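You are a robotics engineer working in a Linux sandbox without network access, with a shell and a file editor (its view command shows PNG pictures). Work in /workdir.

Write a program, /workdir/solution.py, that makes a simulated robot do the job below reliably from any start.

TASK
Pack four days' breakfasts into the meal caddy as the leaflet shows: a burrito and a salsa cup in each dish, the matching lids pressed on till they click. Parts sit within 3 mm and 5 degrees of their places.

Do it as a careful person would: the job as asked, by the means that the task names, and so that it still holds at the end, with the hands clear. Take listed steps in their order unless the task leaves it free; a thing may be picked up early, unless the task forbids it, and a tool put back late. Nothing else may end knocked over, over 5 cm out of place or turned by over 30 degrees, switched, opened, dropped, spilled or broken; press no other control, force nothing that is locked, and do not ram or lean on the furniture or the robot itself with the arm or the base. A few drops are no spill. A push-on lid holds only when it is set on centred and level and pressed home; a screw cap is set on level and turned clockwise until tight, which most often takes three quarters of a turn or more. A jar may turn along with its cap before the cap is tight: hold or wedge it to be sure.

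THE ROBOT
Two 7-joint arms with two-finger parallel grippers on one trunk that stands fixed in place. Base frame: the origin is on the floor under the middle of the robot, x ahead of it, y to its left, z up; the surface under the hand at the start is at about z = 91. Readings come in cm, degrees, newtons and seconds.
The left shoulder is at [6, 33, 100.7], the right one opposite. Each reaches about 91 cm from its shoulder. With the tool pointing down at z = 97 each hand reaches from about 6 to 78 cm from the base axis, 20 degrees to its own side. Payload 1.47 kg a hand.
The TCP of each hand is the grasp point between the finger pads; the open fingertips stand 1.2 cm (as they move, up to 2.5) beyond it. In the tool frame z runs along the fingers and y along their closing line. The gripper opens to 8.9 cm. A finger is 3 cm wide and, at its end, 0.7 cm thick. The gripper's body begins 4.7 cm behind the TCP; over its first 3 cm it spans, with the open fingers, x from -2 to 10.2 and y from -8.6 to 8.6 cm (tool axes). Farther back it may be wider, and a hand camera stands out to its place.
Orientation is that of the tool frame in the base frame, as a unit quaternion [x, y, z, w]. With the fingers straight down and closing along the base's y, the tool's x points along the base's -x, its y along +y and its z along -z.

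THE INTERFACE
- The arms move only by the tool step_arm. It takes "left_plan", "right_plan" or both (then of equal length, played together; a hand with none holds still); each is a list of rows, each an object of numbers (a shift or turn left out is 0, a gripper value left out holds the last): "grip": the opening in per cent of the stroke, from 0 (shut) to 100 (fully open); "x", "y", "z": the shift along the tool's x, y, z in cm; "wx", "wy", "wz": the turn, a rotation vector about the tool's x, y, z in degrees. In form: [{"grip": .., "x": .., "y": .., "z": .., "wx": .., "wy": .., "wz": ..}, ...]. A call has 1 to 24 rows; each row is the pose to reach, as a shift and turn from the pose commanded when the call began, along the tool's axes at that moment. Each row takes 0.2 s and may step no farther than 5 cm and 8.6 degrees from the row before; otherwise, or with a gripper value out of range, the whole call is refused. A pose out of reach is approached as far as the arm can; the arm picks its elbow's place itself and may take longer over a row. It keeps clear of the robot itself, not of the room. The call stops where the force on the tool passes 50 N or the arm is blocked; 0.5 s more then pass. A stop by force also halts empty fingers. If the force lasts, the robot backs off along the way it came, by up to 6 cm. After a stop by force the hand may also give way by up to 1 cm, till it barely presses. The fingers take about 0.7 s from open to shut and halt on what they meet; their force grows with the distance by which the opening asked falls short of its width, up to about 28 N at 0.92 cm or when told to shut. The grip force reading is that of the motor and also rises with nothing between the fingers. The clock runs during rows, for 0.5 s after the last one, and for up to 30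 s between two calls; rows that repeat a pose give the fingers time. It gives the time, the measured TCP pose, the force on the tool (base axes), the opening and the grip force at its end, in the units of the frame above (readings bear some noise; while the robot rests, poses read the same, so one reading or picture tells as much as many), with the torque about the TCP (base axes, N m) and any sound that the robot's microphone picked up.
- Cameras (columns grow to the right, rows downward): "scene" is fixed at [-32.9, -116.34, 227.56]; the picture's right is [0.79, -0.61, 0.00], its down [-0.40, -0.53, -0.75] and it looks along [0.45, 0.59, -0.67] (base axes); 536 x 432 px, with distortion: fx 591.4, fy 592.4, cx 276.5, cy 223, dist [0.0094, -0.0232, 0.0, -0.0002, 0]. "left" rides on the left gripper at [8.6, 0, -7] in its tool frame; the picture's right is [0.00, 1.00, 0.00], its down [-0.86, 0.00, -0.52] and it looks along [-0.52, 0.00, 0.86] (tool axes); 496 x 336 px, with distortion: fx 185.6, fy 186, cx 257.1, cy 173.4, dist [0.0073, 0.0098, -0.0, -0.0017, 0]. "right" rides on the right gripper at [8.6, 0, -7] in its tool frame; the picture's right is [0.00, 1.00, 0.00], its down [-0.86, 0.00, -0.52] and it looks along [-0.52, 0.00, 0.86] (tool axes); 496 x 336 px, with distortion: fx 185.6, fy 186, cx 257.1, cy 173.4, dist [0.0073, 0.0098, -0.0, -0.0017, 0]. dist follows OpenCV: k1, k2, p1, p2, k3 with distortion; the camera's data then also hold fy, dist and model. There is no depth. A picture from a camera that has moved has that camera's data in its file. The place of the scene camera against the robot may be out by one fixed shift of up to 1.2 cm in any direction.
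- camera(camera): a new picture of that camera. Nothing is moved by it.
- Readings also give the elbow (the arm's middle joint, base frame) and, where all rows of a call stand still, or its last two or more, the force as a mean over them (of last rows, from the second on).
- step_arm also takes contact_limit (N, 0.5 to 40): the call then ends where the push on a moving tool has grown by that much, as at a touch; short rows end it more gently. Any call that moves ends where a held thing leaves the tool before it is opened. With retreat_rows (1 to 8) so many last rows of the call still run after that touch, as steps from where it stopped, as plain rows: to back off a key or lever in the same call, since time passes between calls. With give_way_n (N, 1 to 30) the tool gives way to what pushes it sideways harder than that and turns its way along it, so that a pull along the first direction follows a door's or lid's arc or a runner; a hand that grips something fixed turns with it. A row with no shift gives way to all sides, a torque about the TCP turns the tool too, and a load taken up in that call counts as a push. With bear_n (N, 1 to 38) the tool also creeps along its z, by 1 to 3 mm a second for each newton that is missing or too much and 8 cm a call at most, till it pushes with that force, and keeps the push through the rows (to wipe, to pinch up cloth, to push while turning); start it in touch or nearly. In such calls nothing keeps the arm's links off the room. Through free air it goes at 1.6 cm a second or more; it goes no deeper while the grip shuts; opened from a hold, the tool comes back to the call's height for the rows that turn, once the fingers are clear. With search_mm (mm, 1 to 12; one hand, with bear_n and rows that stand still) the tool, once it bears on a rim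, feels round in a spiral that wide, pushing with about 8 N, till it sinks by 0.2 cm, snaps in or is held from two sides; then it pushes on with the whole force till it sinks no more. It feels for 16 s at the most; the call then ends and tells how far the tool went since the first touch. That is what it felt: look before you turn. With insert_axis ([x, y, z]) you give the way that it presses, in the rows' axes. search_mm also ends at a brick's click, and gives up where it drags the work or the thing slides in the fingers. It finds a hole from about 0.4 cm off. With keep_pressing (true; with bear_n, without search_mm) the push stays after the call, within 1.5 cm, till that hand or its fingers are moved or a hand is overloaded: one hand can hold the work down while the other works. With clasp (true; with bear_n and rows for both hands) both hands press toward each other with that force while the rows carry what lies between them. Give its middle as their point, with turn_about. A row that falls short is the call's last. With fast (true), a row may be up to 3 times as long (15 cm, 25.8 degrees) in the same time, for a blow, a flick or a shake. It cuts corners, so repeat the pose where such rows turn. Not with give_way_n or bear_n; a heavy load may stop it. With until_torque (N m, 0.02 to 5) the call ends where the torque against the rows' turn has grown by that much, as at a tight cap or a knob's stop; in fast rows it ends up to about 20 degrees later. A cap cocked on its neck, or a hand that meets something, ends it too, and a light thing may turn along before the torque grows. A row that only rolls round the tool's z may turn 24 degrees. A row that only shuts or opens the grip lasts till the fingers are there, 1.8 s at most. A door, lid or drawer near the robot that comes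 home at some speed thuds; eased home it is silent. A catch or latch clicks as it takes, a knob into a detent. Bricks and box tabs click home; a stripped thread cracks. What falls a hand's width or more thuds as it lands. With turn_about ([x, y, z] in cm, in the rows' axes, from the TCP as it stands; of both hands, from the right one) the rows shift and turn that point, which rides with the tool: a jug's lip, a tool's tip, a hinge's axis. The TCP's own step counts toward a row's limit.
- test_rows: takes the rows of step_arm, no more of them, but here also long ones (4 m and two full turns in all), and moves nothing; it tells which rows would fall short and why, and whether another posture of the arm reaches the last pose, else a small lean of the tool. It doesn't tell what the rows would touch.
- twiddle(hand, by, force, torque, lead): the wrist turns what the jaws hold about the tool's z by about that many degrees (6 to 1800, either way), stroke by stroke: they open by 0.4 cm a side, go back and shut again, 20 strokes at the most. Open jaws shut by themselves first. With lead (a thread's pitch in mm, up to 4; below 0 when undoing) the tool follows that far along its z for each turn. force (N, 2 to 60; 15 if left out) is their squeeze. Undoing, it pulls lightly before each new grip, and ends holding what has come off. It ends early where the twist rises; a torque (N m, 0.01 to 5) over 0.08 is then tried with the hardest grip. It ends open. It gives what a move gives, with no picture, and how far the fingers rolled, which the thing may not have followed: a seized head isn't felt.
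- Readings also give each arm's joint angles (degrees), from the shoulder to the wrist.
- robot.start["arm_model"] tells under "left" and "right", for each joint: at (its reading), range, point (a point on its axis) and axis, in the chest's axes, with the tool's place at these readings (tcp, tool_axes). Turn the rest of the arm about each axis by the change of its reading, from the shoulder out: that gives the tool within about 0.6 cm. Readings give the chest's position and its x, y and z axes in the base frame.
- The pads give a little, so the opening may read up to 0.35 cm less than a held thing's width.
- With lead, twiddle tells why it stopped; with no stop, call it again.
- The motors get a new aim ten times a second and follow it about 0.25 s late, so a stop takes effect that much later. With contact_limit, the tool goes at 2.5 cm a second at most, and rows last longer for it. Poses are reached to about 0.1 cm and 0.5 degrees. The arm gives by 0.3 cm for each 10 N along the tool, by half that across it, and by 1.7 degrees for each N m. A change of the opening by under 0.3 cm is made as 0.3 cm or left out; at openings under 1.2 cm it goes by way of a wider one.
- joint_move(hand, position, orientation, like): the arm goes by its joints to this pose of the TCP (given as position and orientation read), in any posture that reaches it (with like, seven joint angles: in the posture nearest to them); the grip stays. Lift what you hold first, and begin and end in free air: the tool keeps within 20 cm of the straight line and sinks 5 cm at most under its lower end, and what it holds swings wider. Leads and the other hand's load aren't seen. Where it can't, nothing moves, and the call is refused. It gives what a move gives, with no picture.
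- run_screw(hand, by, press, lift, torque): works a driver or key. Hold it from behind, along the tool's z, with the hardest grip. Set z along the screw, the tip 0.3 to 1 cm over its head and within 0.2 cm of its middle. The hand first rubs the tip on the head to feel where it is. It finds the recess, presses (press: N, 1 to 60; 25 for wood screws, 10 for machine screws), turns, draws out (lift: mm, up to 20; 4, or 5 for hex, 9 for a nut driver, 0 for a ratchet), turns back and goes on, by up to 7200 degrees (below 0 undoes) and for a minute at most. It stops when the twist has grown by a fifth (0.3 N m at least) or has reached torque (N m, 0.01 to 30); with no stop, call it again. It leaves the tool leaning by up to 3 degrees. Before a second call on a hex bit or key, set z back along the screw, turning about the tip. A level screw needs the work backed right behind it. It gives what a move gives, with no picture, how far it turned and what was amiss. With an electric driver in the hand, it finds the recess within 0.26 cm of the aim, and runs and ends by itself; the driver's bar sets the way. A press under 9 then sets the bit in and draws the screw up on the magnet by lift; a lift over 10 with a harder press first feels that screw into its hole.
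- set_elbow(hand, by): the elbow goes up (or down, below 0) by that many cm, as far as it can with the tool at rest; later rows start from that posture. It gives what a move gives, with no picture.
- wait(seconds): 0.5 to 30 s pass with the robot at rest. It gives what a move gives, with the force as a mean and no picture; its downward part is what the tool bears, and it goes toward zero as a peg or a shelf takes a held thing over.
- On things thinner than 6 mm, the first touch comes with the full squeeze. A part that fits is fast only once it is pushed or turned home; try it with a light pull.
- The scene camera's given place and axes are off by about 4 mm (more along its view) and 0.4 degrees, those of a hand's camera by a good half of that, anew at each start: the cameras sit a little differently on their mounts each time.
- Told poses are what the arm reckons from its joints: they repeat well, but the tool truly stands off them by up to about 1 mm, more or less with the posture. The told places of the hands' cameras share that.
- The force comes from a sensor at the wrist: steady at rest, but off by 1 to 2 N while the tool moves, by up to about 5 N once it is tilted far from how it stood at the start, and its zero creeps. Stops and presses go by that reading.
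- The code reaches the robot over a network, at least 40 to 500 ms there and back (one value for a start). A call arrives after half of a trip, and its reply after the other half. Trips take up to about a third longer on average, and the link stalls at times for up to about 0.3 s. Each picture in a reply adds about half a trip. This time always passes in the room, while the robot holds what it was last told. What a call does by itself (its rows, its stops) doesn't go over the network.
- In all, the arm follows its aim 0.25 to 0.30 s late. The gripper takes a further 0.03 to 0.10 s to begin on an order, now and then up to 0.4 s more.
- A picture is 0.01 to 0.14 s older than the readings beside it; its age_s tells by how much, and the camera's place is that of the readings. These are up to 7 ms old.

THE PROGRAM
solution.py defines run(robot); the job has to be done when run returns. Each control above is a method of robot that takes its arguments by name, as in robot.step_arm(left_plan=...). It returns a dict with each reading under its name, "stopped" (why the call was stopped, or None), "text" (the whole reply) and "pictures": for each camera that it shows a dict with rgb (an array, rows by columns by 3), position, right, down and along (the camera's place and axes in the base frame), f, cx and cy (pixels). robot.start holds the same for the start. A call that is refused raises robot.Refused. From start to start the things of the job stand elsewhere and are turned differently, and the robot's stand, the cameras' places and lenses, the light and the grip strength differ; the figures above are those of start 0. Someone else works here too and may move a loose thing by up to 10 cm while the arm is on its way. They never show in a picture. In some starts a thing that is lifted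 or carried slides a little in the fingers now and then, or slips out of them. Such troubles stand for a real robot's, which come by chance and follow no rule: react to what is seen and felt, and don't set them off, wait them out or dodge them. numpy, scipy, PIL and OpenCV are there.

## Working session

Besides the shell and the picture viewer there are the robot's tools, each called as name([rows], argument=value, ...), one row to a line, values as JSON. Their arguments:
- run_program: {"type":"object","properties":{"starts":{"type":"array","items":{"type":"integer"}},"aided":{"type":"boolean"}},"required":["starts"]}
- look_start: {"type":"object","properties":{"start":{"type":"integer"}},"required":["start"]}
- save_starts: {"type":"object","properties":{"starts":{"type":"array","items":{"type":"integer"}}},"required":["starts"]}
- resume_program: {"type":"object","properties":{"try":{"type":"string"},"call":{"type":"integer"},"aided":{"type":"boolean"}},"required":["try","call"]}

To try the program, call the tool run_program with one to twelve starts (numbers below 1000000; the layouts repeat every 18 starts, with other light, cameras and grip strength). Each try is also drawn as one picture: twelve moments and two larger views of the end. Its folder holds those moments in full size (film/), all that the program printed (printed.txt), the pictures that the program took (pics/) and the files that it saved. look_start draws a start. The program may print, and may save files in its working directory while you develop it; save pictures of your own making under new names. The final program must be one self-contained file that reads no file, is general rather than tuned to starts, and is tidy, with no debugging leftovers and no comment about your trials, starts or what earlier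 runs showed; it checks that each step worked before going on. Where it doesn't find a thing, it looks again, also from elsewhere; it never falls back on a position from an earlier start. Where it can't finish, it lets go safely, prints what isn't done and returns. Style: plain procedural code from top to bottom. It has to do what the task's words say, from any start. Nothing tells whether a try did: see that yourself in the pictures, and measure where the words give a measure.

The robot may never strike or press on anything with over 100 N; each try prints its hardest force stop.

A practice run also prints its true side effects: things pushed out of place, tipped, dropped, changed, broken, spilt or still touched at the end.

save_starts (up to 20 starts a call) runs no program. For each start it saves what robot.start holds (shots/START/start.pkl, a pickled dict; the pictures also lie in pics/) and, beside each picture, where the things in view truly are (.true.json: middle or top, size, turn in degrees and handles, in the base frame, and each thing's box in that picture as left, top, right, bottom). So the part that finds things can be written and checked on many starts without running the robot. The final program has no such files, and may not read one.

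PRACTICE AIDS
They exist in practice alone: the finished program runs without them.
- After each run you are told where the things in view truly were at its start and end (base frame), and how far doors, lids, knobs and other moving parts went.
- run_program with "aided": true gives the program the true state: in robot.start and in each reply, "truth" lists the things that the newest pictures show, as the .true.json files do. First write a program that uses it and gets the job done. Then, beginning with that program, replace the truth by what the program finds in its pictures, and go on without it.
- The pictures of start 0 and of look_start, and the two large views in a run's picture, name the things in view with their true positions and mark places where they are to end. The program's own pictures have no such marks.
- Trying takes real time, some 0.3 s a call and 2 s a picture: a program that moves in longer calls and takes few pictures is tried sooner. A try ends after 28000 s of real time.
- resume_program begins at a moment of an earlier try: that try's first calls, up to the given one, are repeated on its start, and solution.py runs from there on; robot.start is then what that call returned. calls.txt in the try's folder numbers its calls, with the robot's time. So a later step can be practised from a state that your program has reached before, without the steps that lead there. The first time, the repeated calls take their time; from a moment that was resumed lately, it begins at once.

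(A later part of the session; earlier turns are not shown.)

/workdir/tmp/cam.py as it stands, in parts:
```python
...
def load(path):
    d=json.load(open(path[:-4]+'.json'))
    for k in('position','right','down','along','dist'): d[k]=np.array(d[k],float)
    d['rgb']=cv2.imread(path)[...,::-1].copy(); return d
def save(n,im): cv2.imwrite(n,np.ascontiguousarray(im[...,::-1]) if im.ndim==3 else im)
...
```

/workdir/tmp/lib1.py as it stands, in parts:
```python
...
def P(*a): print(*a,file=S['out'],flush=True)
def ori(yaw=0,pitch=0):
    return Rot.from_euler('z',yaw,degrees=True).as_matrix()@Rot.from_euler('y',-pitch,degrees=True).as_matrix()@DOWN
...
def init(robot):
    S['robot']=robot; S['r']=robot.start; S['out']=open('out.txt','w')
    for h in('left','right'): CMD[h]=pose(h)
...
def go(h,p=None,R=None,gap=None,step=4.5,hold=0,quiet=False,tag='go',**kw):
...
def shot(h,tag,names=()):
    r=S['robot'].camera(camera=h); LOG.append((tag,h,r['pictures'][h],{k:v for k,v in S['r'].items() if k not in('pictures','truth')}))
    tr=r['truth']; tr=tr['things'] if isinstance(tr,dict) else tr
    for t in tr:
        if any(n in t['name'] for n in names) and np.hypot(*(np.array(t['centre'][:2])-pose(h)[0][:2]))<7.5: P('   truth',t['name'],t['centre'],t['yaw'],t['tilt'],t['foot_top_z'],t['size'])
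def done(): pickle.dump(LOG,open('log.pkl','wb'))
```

```bash
cd /workdir; cat runs/006_start13/out.txt | cut -c1-330
```

```text
go g6.20 [ 59.54  33.97 100.02] err [-0.01  0.04  0.02] [-0.12  0.34 -0.01] F [0.3, 0.4, 0.1] [-0.06, 0.04, 0.0] gap 6.2 0.1  t 9.2 
go [59.5  34.01 94.07] err [-0.05  0.08 -0.03] [-0.12  0.34 -0.24] F [0.5, 0.1, 0.2] [-0.02, 0.06, 0.0] gap 6.2 0.0  t 12.3 
go g5.60 [59.49 33.99 94.09] err [-0.06  0.06 -0.01] [ 0.34  0.   -0.24] F [0.4, 0.3, -0.1] [-0.05, 0.05, 0.0] gap 5.6 0.1  t 13.3 
go g5.25 [59.49 33.99 94.09] err [-0.06  0.06 -0.01] [ 0.34  0.   -0.24] F [0.3, 0.3, 0.0] [-0.05, 0.01, 0.0] gap 5.4 5.3  t 14.6 
go g4.90 [59.49 33.99 94.1 ] err [-0.06  0.06  0.  ] [ 0.34  0.12 -0.24] F [0.2, 0.3, -0.1] [-0.05, 0.02, -0.01] gap 5.4 15.5  t 15.4 
go [ 59.52  33.93 100.  ] err [-0.03  0.    0.  ] [ 0.   -0.11 -0.13] F [0.3, 0.3, -0.7] [-0.05, 0.04, -0.01] gap 5.4 15.7  t 16.4 
   truth yellow burrito dish [59.6, 33.8, 98.0] -89.0 0 [96.9, 99.2] [5.4, 18.4, 2.2]
go [ 47.66  10.91 100.06] err [-0.    0.04  0.06] [0.   0.   0.13] F [0.4, 0.8, -0.6] [-0.09, 0.03, 0.0] gap 5.4 15.5  t 18.4 
go [47.66 10.86 97.28] err [-0.   -0.01  0.08] [0.   0.   0.01] F [0.4, 0.2, -0.6] [-0.05, 0.05, 0.0] gap 5.4 15.6  t 19.2 
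   truth yellow burrito dish [47.7, 10.8, 95.2] -88.0 0 [94.1, 96.3] [5.4, 18.4, 2.2]
go [47.68 10.86 95.3 ] err [ 0.02 -0.01  0.3 ] [0.   0.   0.01] F [0.6, 0.2, 0.1] [-0.04, 0.0, -0.01] gap 5.4 15.3 stopped in row 8 (left hand): the force on the tool changed by as much as was asked; the commanded pose now lies on the row's line, as far along as the tool got t 21.7 
go g6.20 [47.68 10.86 95.3 ] err [ 0.02 -0.01  0.  ] [0.   0.   0.01] F [0.3, 0.3, -0.1] [-0.05, 0.04, 0.0] gap 6.24 0.0  t 22.7 
go [ 47.62  10.92 101.19] err [-0.04  0.05 -0.01] [0.   0.   0.01] F [0.4, 0.3, -0.4] [-0.05, 0.05, -0.01] gap 6.24 0.1  t 23.7 
   truth yellow burrito dish [47.7, 10.8, 93.3] -88.0 0 [92.2, 94.4] [5.4, 18.4, 2.2]
go g5.40 [ 36.89  35.85 100.36] err [-0.06  0.07 -0.04] [-0.24 -0.1   0.12] F [0.2, 0.7, -0.3] [-0.09, 0.04, 0.0] gap 5.43 0.0  t 25.9 
go [36.92 35.77 95.3 ] err [-0.03 -0.01 -0.  ] [ 0.23 -0.02  0.  ] F [0.3, 0.4, -0.2] [-0.07, 0.05, 0.0] gap 5.43 0.0  t 28.7 
go g4.70 [36.92 35.77 95.31] err [-0.03 -0.01  0.01] [ 0.23 -0.02  0.  ] F [0.4, 0.3, -0.2] [-0.05, 0.06, 0.0] gap 4.72 0.0  t 30.1 
go g4.38 [36.92 35.77 95.31] err [-0.03 -0.01  0.01] [ 0.23 -0.02  0.  ] F [0.3, 0.5, -0.2] [-0.07, 0.04, 0.0] gap 4.45 0.0  t 31.3 
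go g4.05 [36.92 35.77 95.31] err [-0.03 -0.01  0.01] [ 0.23 -0.02  0.  ] F [0.5, 0.5, -0.1] [-0.07, 0.06, 0.0] gap 4.24 5.4  t 32.5 
go [ 36.92  35.78 101.42] err [-0.03  0.    0.02] [ 0.23 -0.02  0.  ] F [0.3, 0.4, -1.4] [-0.07, 0.05, -0.01] gap 4.24 5.2  t 34.1 
   truth chilled burrito [37.9, 43.0, 93.2] -6.0 0 [91.4, 95.0] [11.2, 4.2, 3.6]
   truth chilled burrito [37.0, 35.7, 99.3] -8.0 0 [97.5, 101.1] [11.2, 4.2, 3.6]
go [ 45.01  10.73 101.43] err [ 0.05 -0.06  0.03] [-0.12  0.11 -0.22] F [0.6, 0.8, -1.1] [-0.12, 0.09, -0.01] gap 4.24 5.5  t 36.0 
go [44.91 10.81 99.17] err [-0.05  0.02 -0.03] [-0.    0.11 -0.1 ] F [0.3, 0.6, -1.4] [-0.09, 0.05, 0.0] gap 4.24 5.2  t 36.9 
   truth chilled burrito [44.9, 10.7, 97.0] 2.0 0 [95.2, 98.8] [11.2, 4.2, 3.6]
go [44.94 10.76 96.79] err [-0.02 -0.03  0.29] [-0.11 -0.   -0.22] F [0.7, 0.3, 0.1] [-0.06, 0.05, 0.0] gap 4.24 5.3 stopped in row 10 (left hand): the force on the tool changed by as much as was asked; the commanded pose now lies on the row's line, as far along as the tool got t 39.7 
   truth chilled burrito [44.9, 10.7, 94.7] 2.0 0 [92.9, 96.5] [11.2, 4.2, 3.6]
go g5.20 [44.94 10.76 96.79] err [-0.02 -0.03  0.  ] [-0.11 -0.   -0.22] F [0.3, 0.6, 0.0] [-0.09, 0.05, 0.0] gap 5.2 0.0  t 40.9 
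go [ 44.92  10.85 102.21] err [-0.04  0.06  0.01] [-0.11 -0.   -0.1 ] F [0.5, 0.2, -0.4] [-0.03, 0.06, 0.01] gap 5.2 0.0  t 41.9 
   truth yellow burrito dish [47.7, 10.8, 93.3] -88.0 0 [92.2, 94.4] [5.4, 18.4, 2.2]
   truth chilled burrito [44.9, 10.8, 94.4] 1.0 0 [92.6, 96.2] [11.2, 4.2, 3.6]
go g5.80 [ 38.48 -41.45 101.1 ] err [-0.02 -0.1   0.1 ] [0.11 0.23 0.  ] F [-0.2, 0.0, 0.1] [-0.01, -0.02, 0.01] gap 5.8 0.0  t 47.4 
go [ 38.49 -41.37  95.91] err [-0.01 -0.02  0.06] [0.11 0.23 0.23] F [0.0, 0.1, -0.1] [-0.01, 0.02, 0.01] gap 5.8 0.0  t 50.2 
go g4.90 [ 38.49 -41.37  95.92] err [-0.01 -0.02  0.07] [0.11 0.23 0.23] F [0.0, 0.0, -0.2] [0.0, 0.02, 0.02] gap 4.88 0.1  t 51.6 
go g4.58 [ 38.49 -41.37  95.92] err [-0.01 -0.02  0.07] [0.11 0.23 0.23] F [-0.1, 0.1, -0.1] [0.0, -0.01, 0.02] gap 4.6 0.1  t 52.8 
go g4.25 [ 38.49 -41.37  95.92] err [-0.01 -0.02  0.07] [0.11 0.23 0.23] F [0.0, -0.2, -0.2] [0.03, 0.01, 0.01] gap 4.36 1.1  t 54.0 
go [ 38.53 -41.39 102.05] err [ 0.03 -0.04  0.05] [0.11 0.23 0.23] F [-0.1, 0.1, -0.5] [-0.01, -0.01, 0.01] gap 4.36 1.4  t 55.7 
   truth green salsa cup [38.5, -41.4, 98.8] -52.0 0 [97.1, 100.6] [4.4, 4.4, 3.5]
go [ 54.2   10.93 101.97] err [ 0.14 -0.15 -0.03] [-0.11 -0.12 -0.08] F [0.4, -0.4, 0.3] [0.04, 0.05, 0.01] gap 4.36 1.0  t 59.0 
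go [ 54.12  11.03 100.1 ] err [ 0.06 -0.05 -0.1 ] [-0.11 -0.12  0.03] F [-0.2, -0.1, -0.8] [0.02, -0.01, 0.0] gap 4.36 1.5  t 60.0 
   truth green salsa cup [54.1, 11.0, 96.9] -50.0 0 [95.2, 98.7] [4.4, 4.4, 3.5]
go [54.1  11.07 97.45] err [ 0.04 -0.01  0.45] [ 0.   -0.23  0.03] F [-0.2, 0.0, -0.6] [0.01, -0.02, 0.0] gap 4.36 4.2 stopped in row 11 (right hand): the force on the tool changed by as much as was asked; the commanded pose now lies on the row's line, as far along as the tool got t 63.0 
go g5.40 [54.11 11.08 97.46] err [0.05 0.   0.01] [ 0.   -0.23  0.03] F [-0.1, -0.1, -0.3] [0.03, 0.0, 0.0] gap 5.4 0.0  t 64.0 
go [ 54.14  11.02 102.23] err [ 0.08 -0.06  0.03] [-0.23 -0.    0.03] F [0.0, -0.2, 0.2] [0.04, 0.01, 0.02] gap 5.4 0.1  t 65.2 
go [ 47.75  10.78 102.27] err [ 0.09 -0.09  0.07] [-0.23 -0.    0.03] F [0.0, 0.0, 0.1] [0.01, 0.0, 0.01] gap 5.4 0.0  t 66.3 
   truth yellow burrito dish [47.7, 10.8, 93.3] -88.0 0 [92.2, 94.4] [5.4, 18.4, 2.2]
   truth green salsa cup [54.1, 11.1, 94.3] -51.0 0 [92.6, 96.1] [4.4, 4.4, 3.5]
go g7.00 [ 58.02 -47.31 102.22] err [ 0.05 -0.01  0.22] [ 0.31  0.18 -0.01] F [0.1, 0.1, 0.1] [-0.02, 0.02, 0.02] gap 6.99 0.0  t 69.9 
go [ 57.94 -47.37  94.73] err [-0.03 -0.07  0.13] [ 0.09  0.14 -0.26] F [0.1, 0.1, -0.1] [-0.01, 0.03, 0.02] gap 6.99 0.0  t 73.5 
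go g6.20 [ 57.96 -47.38  94.73] err [-0.01 -0.08  0.13] [ 0.09  0.14 -0.26] F [0.1, 0.0, -0.3] [0.01, 0.02, 0.01] gap 6.2 0.1  t 75.0 
go g5.85 [ 57.95 -47.38  94.73] err [-0.02 -0.08  0.13] [ 0.09  0.14 -0.26] F [0.0, -0.1, -0.1] [0.01, 0.01, 0.01] gap 5.88 0.0  t 76.2 
go g5.50 [ 57.95 -47.38  94.73] err [-0.02 -0.08  0.13] [ 0.09  0.14 -0.26] F [0.2, 0.1, -0.1] [-0.01, 0.05, 0.01] gap 5.49 0.1  t 77.4 
go g5.15 [ 57.95 -47.38  94.75] err [-0.02 -0.08  0.15] [ 0.09  0.14 -0.26] F [0.0, -0.1, 0.3] [0.02, 0.04, 0.0] gap 5.28 5.3  t 78.6 
go [ 57.94 -47.39 101.18] err [-0.03 -0.09  0.18] [-0.11 -0.02 -0.26] F [-0.2, 0.1, -0.4] [0.0, -0.01, 0.01] gap 5.28 5.5  t 80.2 
   truth yellow dome lid [58.0, -47.4, 99.1] -66.0 0 [97.4, 100.8] [6.0, 19.0, 3.4]
go [ 47.72  10.8  101.1 ] err [ 0.06 -0.07  0.1 ] [-0.11 -0.12  0.13] F [-0.2, 0.0, -0.5] [-0.01, -0.01, 0.01] gap 5.28 5.0  t 84.1 
go [ 47.73  10.83 100.29] err [ 0.07 -0.04  0.09] [-0.11 -0.12  0.13] F [-0.1, 0.1, -0.3] [-0.01, -0.01, 0.0] gap 5.36 6.6  t 84.9 
   truth yellow dome lid [47.7, 10.8, 98.2] -88.0 0 [96.5, 100.0] [6.0, 19.0, 3.4]
go [47.69 10.86 98.42] err [ 0.03 -0.01  0.02] [-0.11 -0.12  0.13] F [-0.1, 0.1, -0.5] [0.0, -0.01, 0.0] gap 5.4 8.8  t 86.3 
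   truth yellow dome lid [47.7, 10.9, 96.4] -88.0 0 [94.7, 98.1] [6.0, 19.0, 3.4]
go [47.69 10.83 97.69] err [ 0.03 -0.04  0.89] [-0.11 -0.12  0.13] F [0.3, 0.0, -0.1] [0.03, 0.04, -0.01] gap 5.4 8.6 stopped in row 10 (right hand): the force on the tool changed by as much as was asked; the commanded pose now lies on the row's line, as far along as the tool got t 89.1 
   truth yellow burrito dish [47.7, 10.8, 93.3] -88.0 0 [92.2, 94.4] [5.4, 18.4, 2.2]
   truth yellow dome lid [47.7, 10.8, 95.6] -88.0 0 [93.9, 97.4] [6.0, 19.0, 3.4]
bear4 [47.72 10.87 97.67] err [ 0.06 -0.   -0.02] [ 0.   -0.11  0.13] F [-0.5, -0.9, 4.3] [0.02, 0.08, -0.03] gap 5.4 8.5  t 91.2 
bear8 [47.73 10.88 97.66] err [ 0.07  0.01 -0.01] [ 0.12 -0.34  0.13] F [-0.4, -0.6, 7.6] [-0.02, 0.05, -0.01] gap 5.4 8.6  t 93.2 
bear12 [47.77 10.9  97.37] err [ 0.11  0.03 -0.29] [ 0.24 -0.45  0.13] F [-1.0, -1.3, 9.9] [-0.07, 0.0, 0.0] gap 5.4 9.0  t 95.2 
bear16 [47.81 10.92 96.86] err [ 0.15  0.05 -0.51] [ 0.35 -0.57  0.13] F [-0.8, -1.1, 15.1] [-0.11, 0.08, 0.01] gap 5.4 8.9  t 97.2 
bear22 [47.82 10.9  96.76] err [ 0.16  0.03 -0.1 ] [ 0.12 -0.57  0.01] F [-2.3, -5.3, 21.3] [-0.24, 0.23, -0.02] gap 5.4 8.8  t 99.2 {'heard': 'snap'}
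   truth yellow burrito dish [47.8, 10.9, 93.3] -88.0 0 [92.2, 94.4] [5.4, 18.4, 2.2]
   truth yellow dome lid [47.8, 10.9, 95.5] -88.0 0 [93.8, 97.2] [6.0, 19.0, 3.4]
go g6.80 [47.79 10.87 96.77] err [ 0.13 -0.    0.01] [ 0.01 -0.46  0.01] F [0.1, 0.1, -0.1] [-0.01, 0.02, 0.0] gap 6.76 0.1  t 101.2 
go [ 47.65  10.86 102.57] err [-0.01 -0.01 -1.63] [-0.    0.23  0.01] F [0.2, 0.2, 0.1] [-0.03, 0.04, 0.0] gap 6.76 0.0  t 102.4 
   truth yellow burrito dish [47.8, 10.9, 93.3] -88.0 0 [92.2, 94.4] [5.4, 18.4, 2.2]
   truth chilled burrito [45.0, 10.9, 94.4] 1.0 0 [92.6, 96.2] [11.2, 4.2, 3.6]
   truth green salsa cup [54.2, 11.1, 94.3] -51.0 0 [92.6, 96.1] [4.4, 4.4, 3.5]
   truth yellow dome lid [47.8, 10.9, 95.5] -88.0 0 [93.8, 97.2] [6.0, 19.0, 3.4]
```

```bash
cd /workdir
python3 -c "
import sys; sys.path.insert(0,'tmp')
from cam import *
log=pickle.load(open('runs/006_start13/log.pkl','rb'))
print([(i,l[0]) for i,l in enumerate(log)]); print(log[-1][2]['position'],log[-1][3]['text'][-600:])
s=[cv2.resize(log[i][2]['rgb'][::-1,::-1][:,60:420],None,fx=1.25,fy=1.25,interpolation=cv2.INTER_CUBIC) for i in (1,2,6,8,11,12,15,19)]
save('tmp/a.png',np.vstack([np.hstack(s[:4]),np.hstack(s[4:])]))
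"
```

```text
[(0, 'pre dish'), (1, 'held dish'), (2, 'over slot'), (3, 'dish placed'), (4, 'pre burrito'), (5, 'held burrito'), (6, 'burrito over'), (7, 'burrito low'), (8, 'burrito placed'), (9, 'pre cup'), (10, 'held cup'), (11, 'cup over'), (12, 'cup placed'), (13, 'pre lid'), (14, 'held lid'), (15, 'lid over'), (16, 'lid low'), (17, 'lid touch'), (18, 'lid pressed'), (19, 'lid placed')]
[ 56.27  11.18 109.51] gap: 5.2
left_grip_force: 0.1
left_joint angles: [36.6, -31.3, -39.8, 112.3, -19.3, 92.8, 0.5]
left_elbow: [-1.4, 42.71, 127.81]
right_position: [47.65, 10.86, 102.57]
right_orientation: [1.0, 0.016, -0.002, 0.0]
right_wrist_force: [0.2, 0.2, 0.1]
right_torque: [-0.03, 0.04, 0.0]
right_finger_gap: 6.76
right_grip_force: 0.0
right_joint angles: [28.8, 28.9, 25.6, 71.0, -12.0, 82.9, 51.4]
right_elbow: [20.89, -22.19, 124.09]
right joints allow a turn about the tool's z of: [130.0, -240.0]
chest position: [-0.01, 0.02, 100.71]
chest axes: [[1.0, 0.0, 0.0001], [0.0, 1.0, 0.0], [-0.0001, 0.0, 1.0]]
```

View /workdir/tmp/a.png

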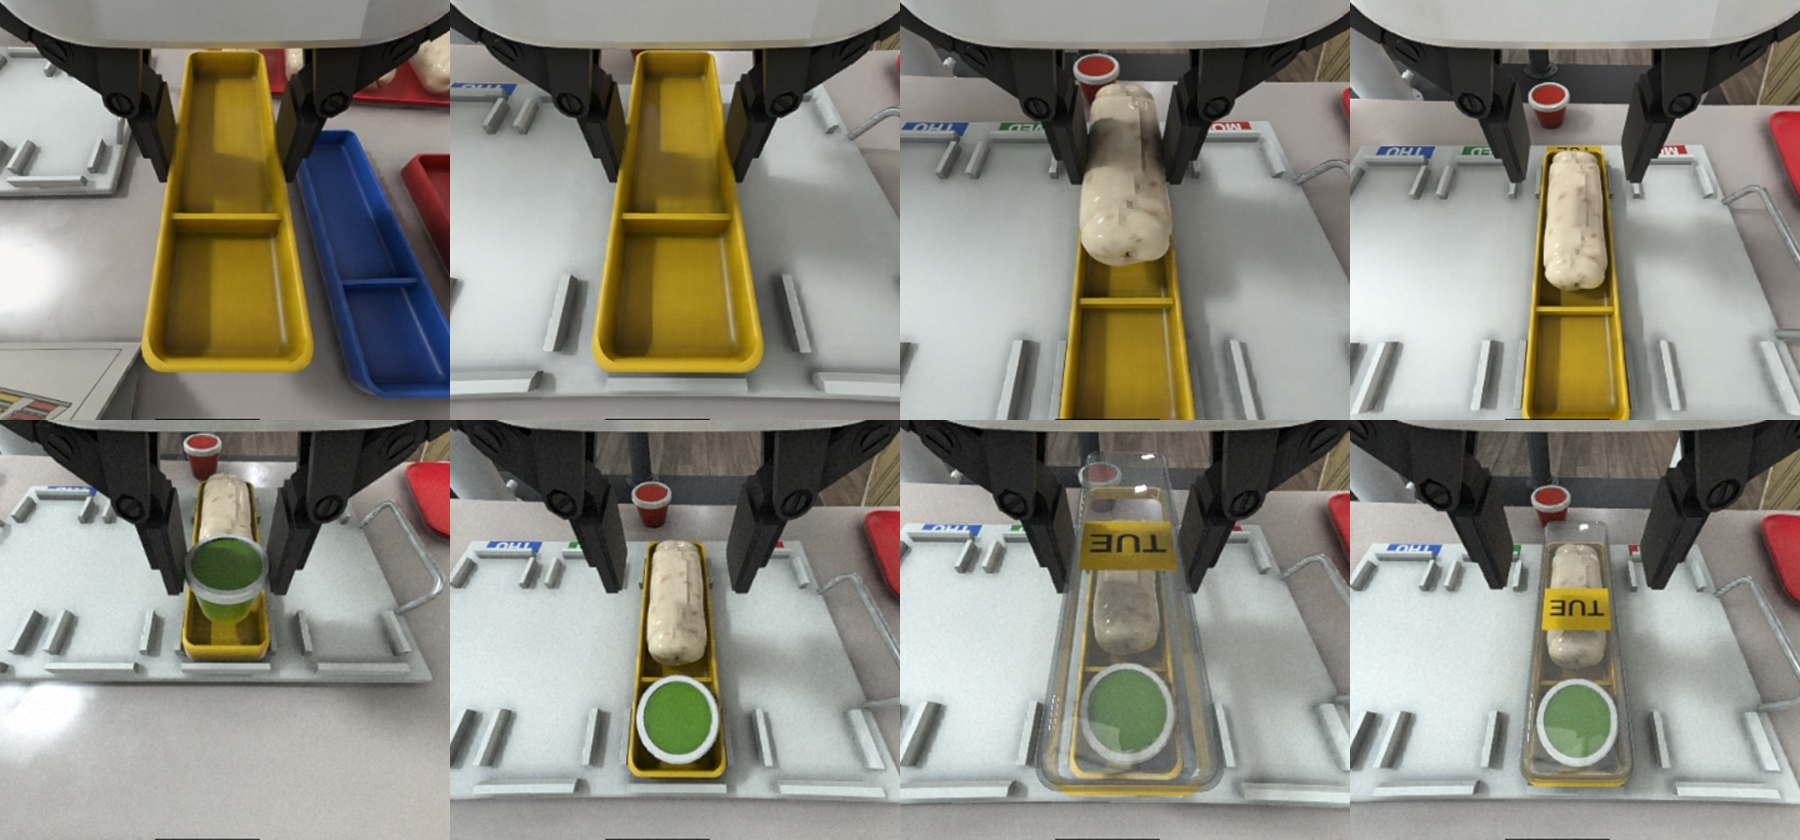

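```bash
cd /workdir && sed -n 58,64p runs/006_start13/calls.txt; cat tmp/lib1.py - > solution.py <<'E'
def run(robot):
    init(robot)
    a=np.radians(-88.18); ex=np.array([np.cos(a),np.sin(a),0]); ey=np.array([-np.sin(a),np.cos(a),0]); Z=np.array([0,0,1.])
    slot=np.array([47.7,10.83,92.2]); h='right'
    go(h,gap=4.8,quiet=True)
    for dx,dy,dw in ((0,0,0),(.15,0,0),(.3,0,0),(0,.15,0),(0,.3,0),(0,-.2,0),(0,0,1.2),(0,0,0)):
        p=slot+[dx,dy,0]
        go(h,p+Z*6.6,ori(-178.18+dw),quiet=True)
        r=go(h,p+Z*5.2,step=.1,contact_limit=2,tag=str((dx,dy,dw)))
        go(h,p+Z*6.6,quiet=True)
    shot(h,'x',['lid','dish'])
    go(h,slot+Z*5.2,step=.1,contact_limit=2); go(h,gap=6.6,quiet=True); go(h,slot+Z*11,quiet=True)
    R=ori(-178.18,-30); p=slot-2.46*R[:,2]+1.5*R[:,0]
    go(h,p+Z*7,R,gap=1.5,hold=2); go(h,p+Z*5.6)
    go(h,p+Z*4.5,step=.1,contact_limit=2)
    for n in (14,18,22,26):
        r=go(h,p+Z*3.4,step=.1,contact_limit=n,tag='press%d'%n)
        if 'heard' in r: break
    go(h,p+Z*10); shot(h,'x',['lid','dish'])
    r=robot.test_rows(right_plan=[dict(x=5),dict(x=30,wz=20)]); P({k:v for k,v in r.items() if k not in('truth','pictures')})
    r=robot.test_rows(right_plan=[dict(x=-5),dict(x=-10,wz=-200)]); P({k:v for k,v in r.items() if k not in('truth','pictures')})
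    done()
E
```

```text
58 80.2 s step_arm
59 80.3 s camera
60 84.1 s step_arm
61 84.9 s step_arm
62 85.0 s camera
63 86.3 s step_arm
64 86.4 s camera
```

```bash
cd /workdir && cat solution.py && ls -la . tmp runs
```

```text
import numpy as np, time, pickle
from scipy.spatial.transform import Rotation as Rot
np.set_printoptions(suppress=True,precision=2,linewidth=200)
S={}; CMD={}; LOG=[]
DOWN=np.diag([-1.,1.,-1.])
def P(*a): print(*a,file=S['out'],flush=True)
def ori(yaw=0,pitch=0):
    return Rot.from_euler('z',yaw,degrees=True).as_matrix()@Rot.from_euler('y',-pitch,degrees=True).as_matrix()@DOWN
def pose(h):
    r=S['r']; return np.array(r[h+'_position']),Rot.from_quat(r[h+'_orientation']).as_matrix()
def init(robot):
    S['robot']=robot; S['r']=robot.start; S['out']=open('out.txt','w')
    for h in('left','right'): CMD[h]=pose(h)
def rep(h,tag):
    r=S['r']; q,Q=pose(h); p,R=CMD[h]
    extra={k:v for k,v in r.items() if not k.startswith(('left_','right_','chest','text','time','stopped','truth','pictures')) and 'joints allow' not in k}
    P(tag,q,'err',q-p,Rot.from_matrix(Q@R.T).as_rotvec(degrees=True),'F',r[h+'_wrist_force'],r[h+'_torque'],'gap',r[h+'_finger_gap'],r[h+'_grip_force'],r['stopped'] or '','t',r['time_s'],extra or '')
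def go(h,p=None,R=None,gap=None,step=4.5,hold=0,quiet=False,tag='go',**kw):
    if R is None: R=CMD[h][1]
    if p is None: p=CMD[h][0]
    p=np.array(p,float)
    while True:
        p0,R0=CMD[h]; w=Rot.from_matrix(R0.T@R).as_rotvec(degrees=True); d=R0.T@(p-p0)
        n=int(max(1,np.ceil(np.linalg.norm(d)/step),np.ceil(np.linalg.norm(w)/8)))
        rows=[dict(zip(('x','y','z','wx','wy','wz'),map(float,np.r_[d,w]*min(i/n,1)))) for i in range(1,min(n+hold,24)+1)]
        if gap is not None:
            for row in rows: row['grip']=float(min(100,gap/8.89*100))
        S['r']=r=S['robot'].step_arm(**{h+'_plan':rows},**kw)
        k=min(24/n,1); CMD[h]=(p0+R0@d*k,R0@Rot.from_rotvec(w*k,degrees=True).as_matrix())
        if n<=24 or r['stopped']: break
    if not quiet or r['stopped']: rep(h,tag+('' if gap is None else ' g%.2f'%gap))
    if r['stopped'] or 'bear_n' in kw: CMD[h]=(np.r_[CMD[h][0][:2],pose(h)[0][2]],CMD[h][1])
    return r
def shot(h,tag,names=()):
    r=S['robot'].camera(camera=h); LOG.append((tag,h,r['pictures'][h],{k:v for k,v in S['r'].items() if k not in('pictures','truth')}))
    tr=r['truth']; tr=tr['things'] if isinstance(tr,dict) else tr
    for t in tr:
        if any(n in t['name'] for n in names) and np.hypot(*(np.array(t['centre'][:2])-pose(h)[0][:2]))<7.5: P('   truth',t['name'],t['centre'],t['yaw'],t['tilt'],t['foot_top_z'],t['size'])
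def done(): pickle.dump(LOG,open('log.pkl','wb'))
def run(robot):
    init(robot)
    a=np.radians(-88.18); ex=np.array([np.cos(a),np.sin(a),0]); ey=np.array([-np.sin(a),np.cos(a),0]); Z=np.array([0,0,1.])
    slot=np.array([47.7,10.83,92.2]); h='right'
    go(h,gap=4.8,quiet=True)
    for dx,dy,dw in ((0,0,0),(.15,0,0),(.3,0,0),(0,.15,0),(0,.3,0),(0,-.2,0),(0,0,1.2),(0,0,0)):
        p=slot+[dx,dy,0]
        go(h,p+Z*6.6,ori(-178.18+dw),quiet=True)
        r=go(h,p+Z*5.2,step=.1,contact_limit=2,tag=str((dx,dy,dw)))
        go(h,p+Z*6.6,quiet=True)
    shot(h,'x',['lid','dish'])
    go(h,slot+Z*5.2,step=.1,contact_limit=2); go(h,gap=6.6,quiet=True); go(h,slot+Z*11,quiet=True)
    R=ori(-178.18,-30); p=slot-2.46*R[:,2]+1.5*R[:,0]
    go(h,p+Z*7,R,gap=1.5,hold=2); go(h,p+Z*5.6)
    go(h,p+Z*4.5,step=.1,contact_limit=2)
    for n in (14,18,22,26):
        r=go(h,p+Z*3.4,step=.1,contact_limit=n,tag='press%d'%n)
        if 'heard' in r: break
    go(h,p+Z*10); shot(h,'x',['lid','dish'])
    r=robot.test_rows(right_plan=[dict(x=5),dict(x=30,wz=20)]); P({k:v for k,v in r.items() if k not in('truth','pictures')})
    r=robot.test_rows(right_plan=[dict(x=-5),dict(x=-10,wz=-200)]); P({k:v for k,v in r.items() if k not in('truth','pictures')})
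    done()
.:
total 36
drwxr-xr-x  7 agent agent 4096 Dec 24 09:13 .
drwxr-xr-x 22 root  root  4096 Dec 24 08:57 ..
drwxr-xr-x  2 agent agent 4096 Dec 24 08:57 pics
drwxr-xr-x  7 agent agent 4096 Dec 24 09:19 runs
drwxr-xr-x 20 agent agent 4096 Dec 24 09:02 shots
-rw-r--r--  1 agent agent 3680 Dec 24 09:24 solution.py
drwxr-xr-x  3 agent agent 4096 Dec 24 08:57 start0
drwxr-xr-x  2 agent agent 4096 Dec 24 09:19 tmp

runs:
total 28
drwxr-xr-x 7 agent agent 4096 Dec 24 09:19 .
drwxr-xr-x 7 agent agent 4096 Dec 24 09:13 ..
drwxr-xr-x 3 agent agent 4096 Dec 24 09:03 002_start10
drwxr-xr-x 4 agent agent 4096 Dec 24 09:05 003_start0
drwxr-xr-x 4 agent agent 4096 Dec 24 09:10 004_start5
drwxr-xr-x 4 agent agent 4096 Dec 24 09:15 005_start13
drwxr-xr-x 4 agent agent 4096 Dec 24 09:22 006_start13

tmp:
total 155660
drwxr-xr-x 2 agent agent     4096 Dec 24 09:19 .
drwxr-xr-x 7 agent agent     4096 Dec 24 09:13 ..
-rw-r--r-- 1 agent agent  2158135 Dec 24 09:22 a.png
-rw-r--r-- 1 agent agent  1812493 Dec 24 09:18 b.png
-rw-r--r-- 1 agent agent     1488 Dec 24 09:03 cam.py
-rw-r--r-- 1 agent agent    10075 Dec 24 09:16 geo.py
-rw-r--r-- 1 agent agent 82527198 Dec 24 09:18 geo_13.pkl
-rw-r--r-- 1 agent agent 65997482 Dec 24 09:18 ims.pkl
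-rw-r--r-- 1 agent agent   484965 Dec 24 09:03 layouts.png
-rw-r--r-- 1 agent agent     1616 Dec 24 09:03 lib0.py
-rw-r--r-- 1 agent agent     2466 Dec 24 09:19 lib1.py
-rw-r--r-- 1 agent agent     1468 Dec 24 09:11 m1.py
-rw-r--r-- 1 agent agent     1758 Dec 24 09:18 m2.py
-rw-r--r-- 1 agent agent  3175387 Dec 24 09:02 scenes0.png
-rw-r--r-- 1 agent agent  3178182 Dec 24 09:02 scenes1.png
-rw-r--r-- 1 agent agent      265 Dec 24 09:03 truth.py
```

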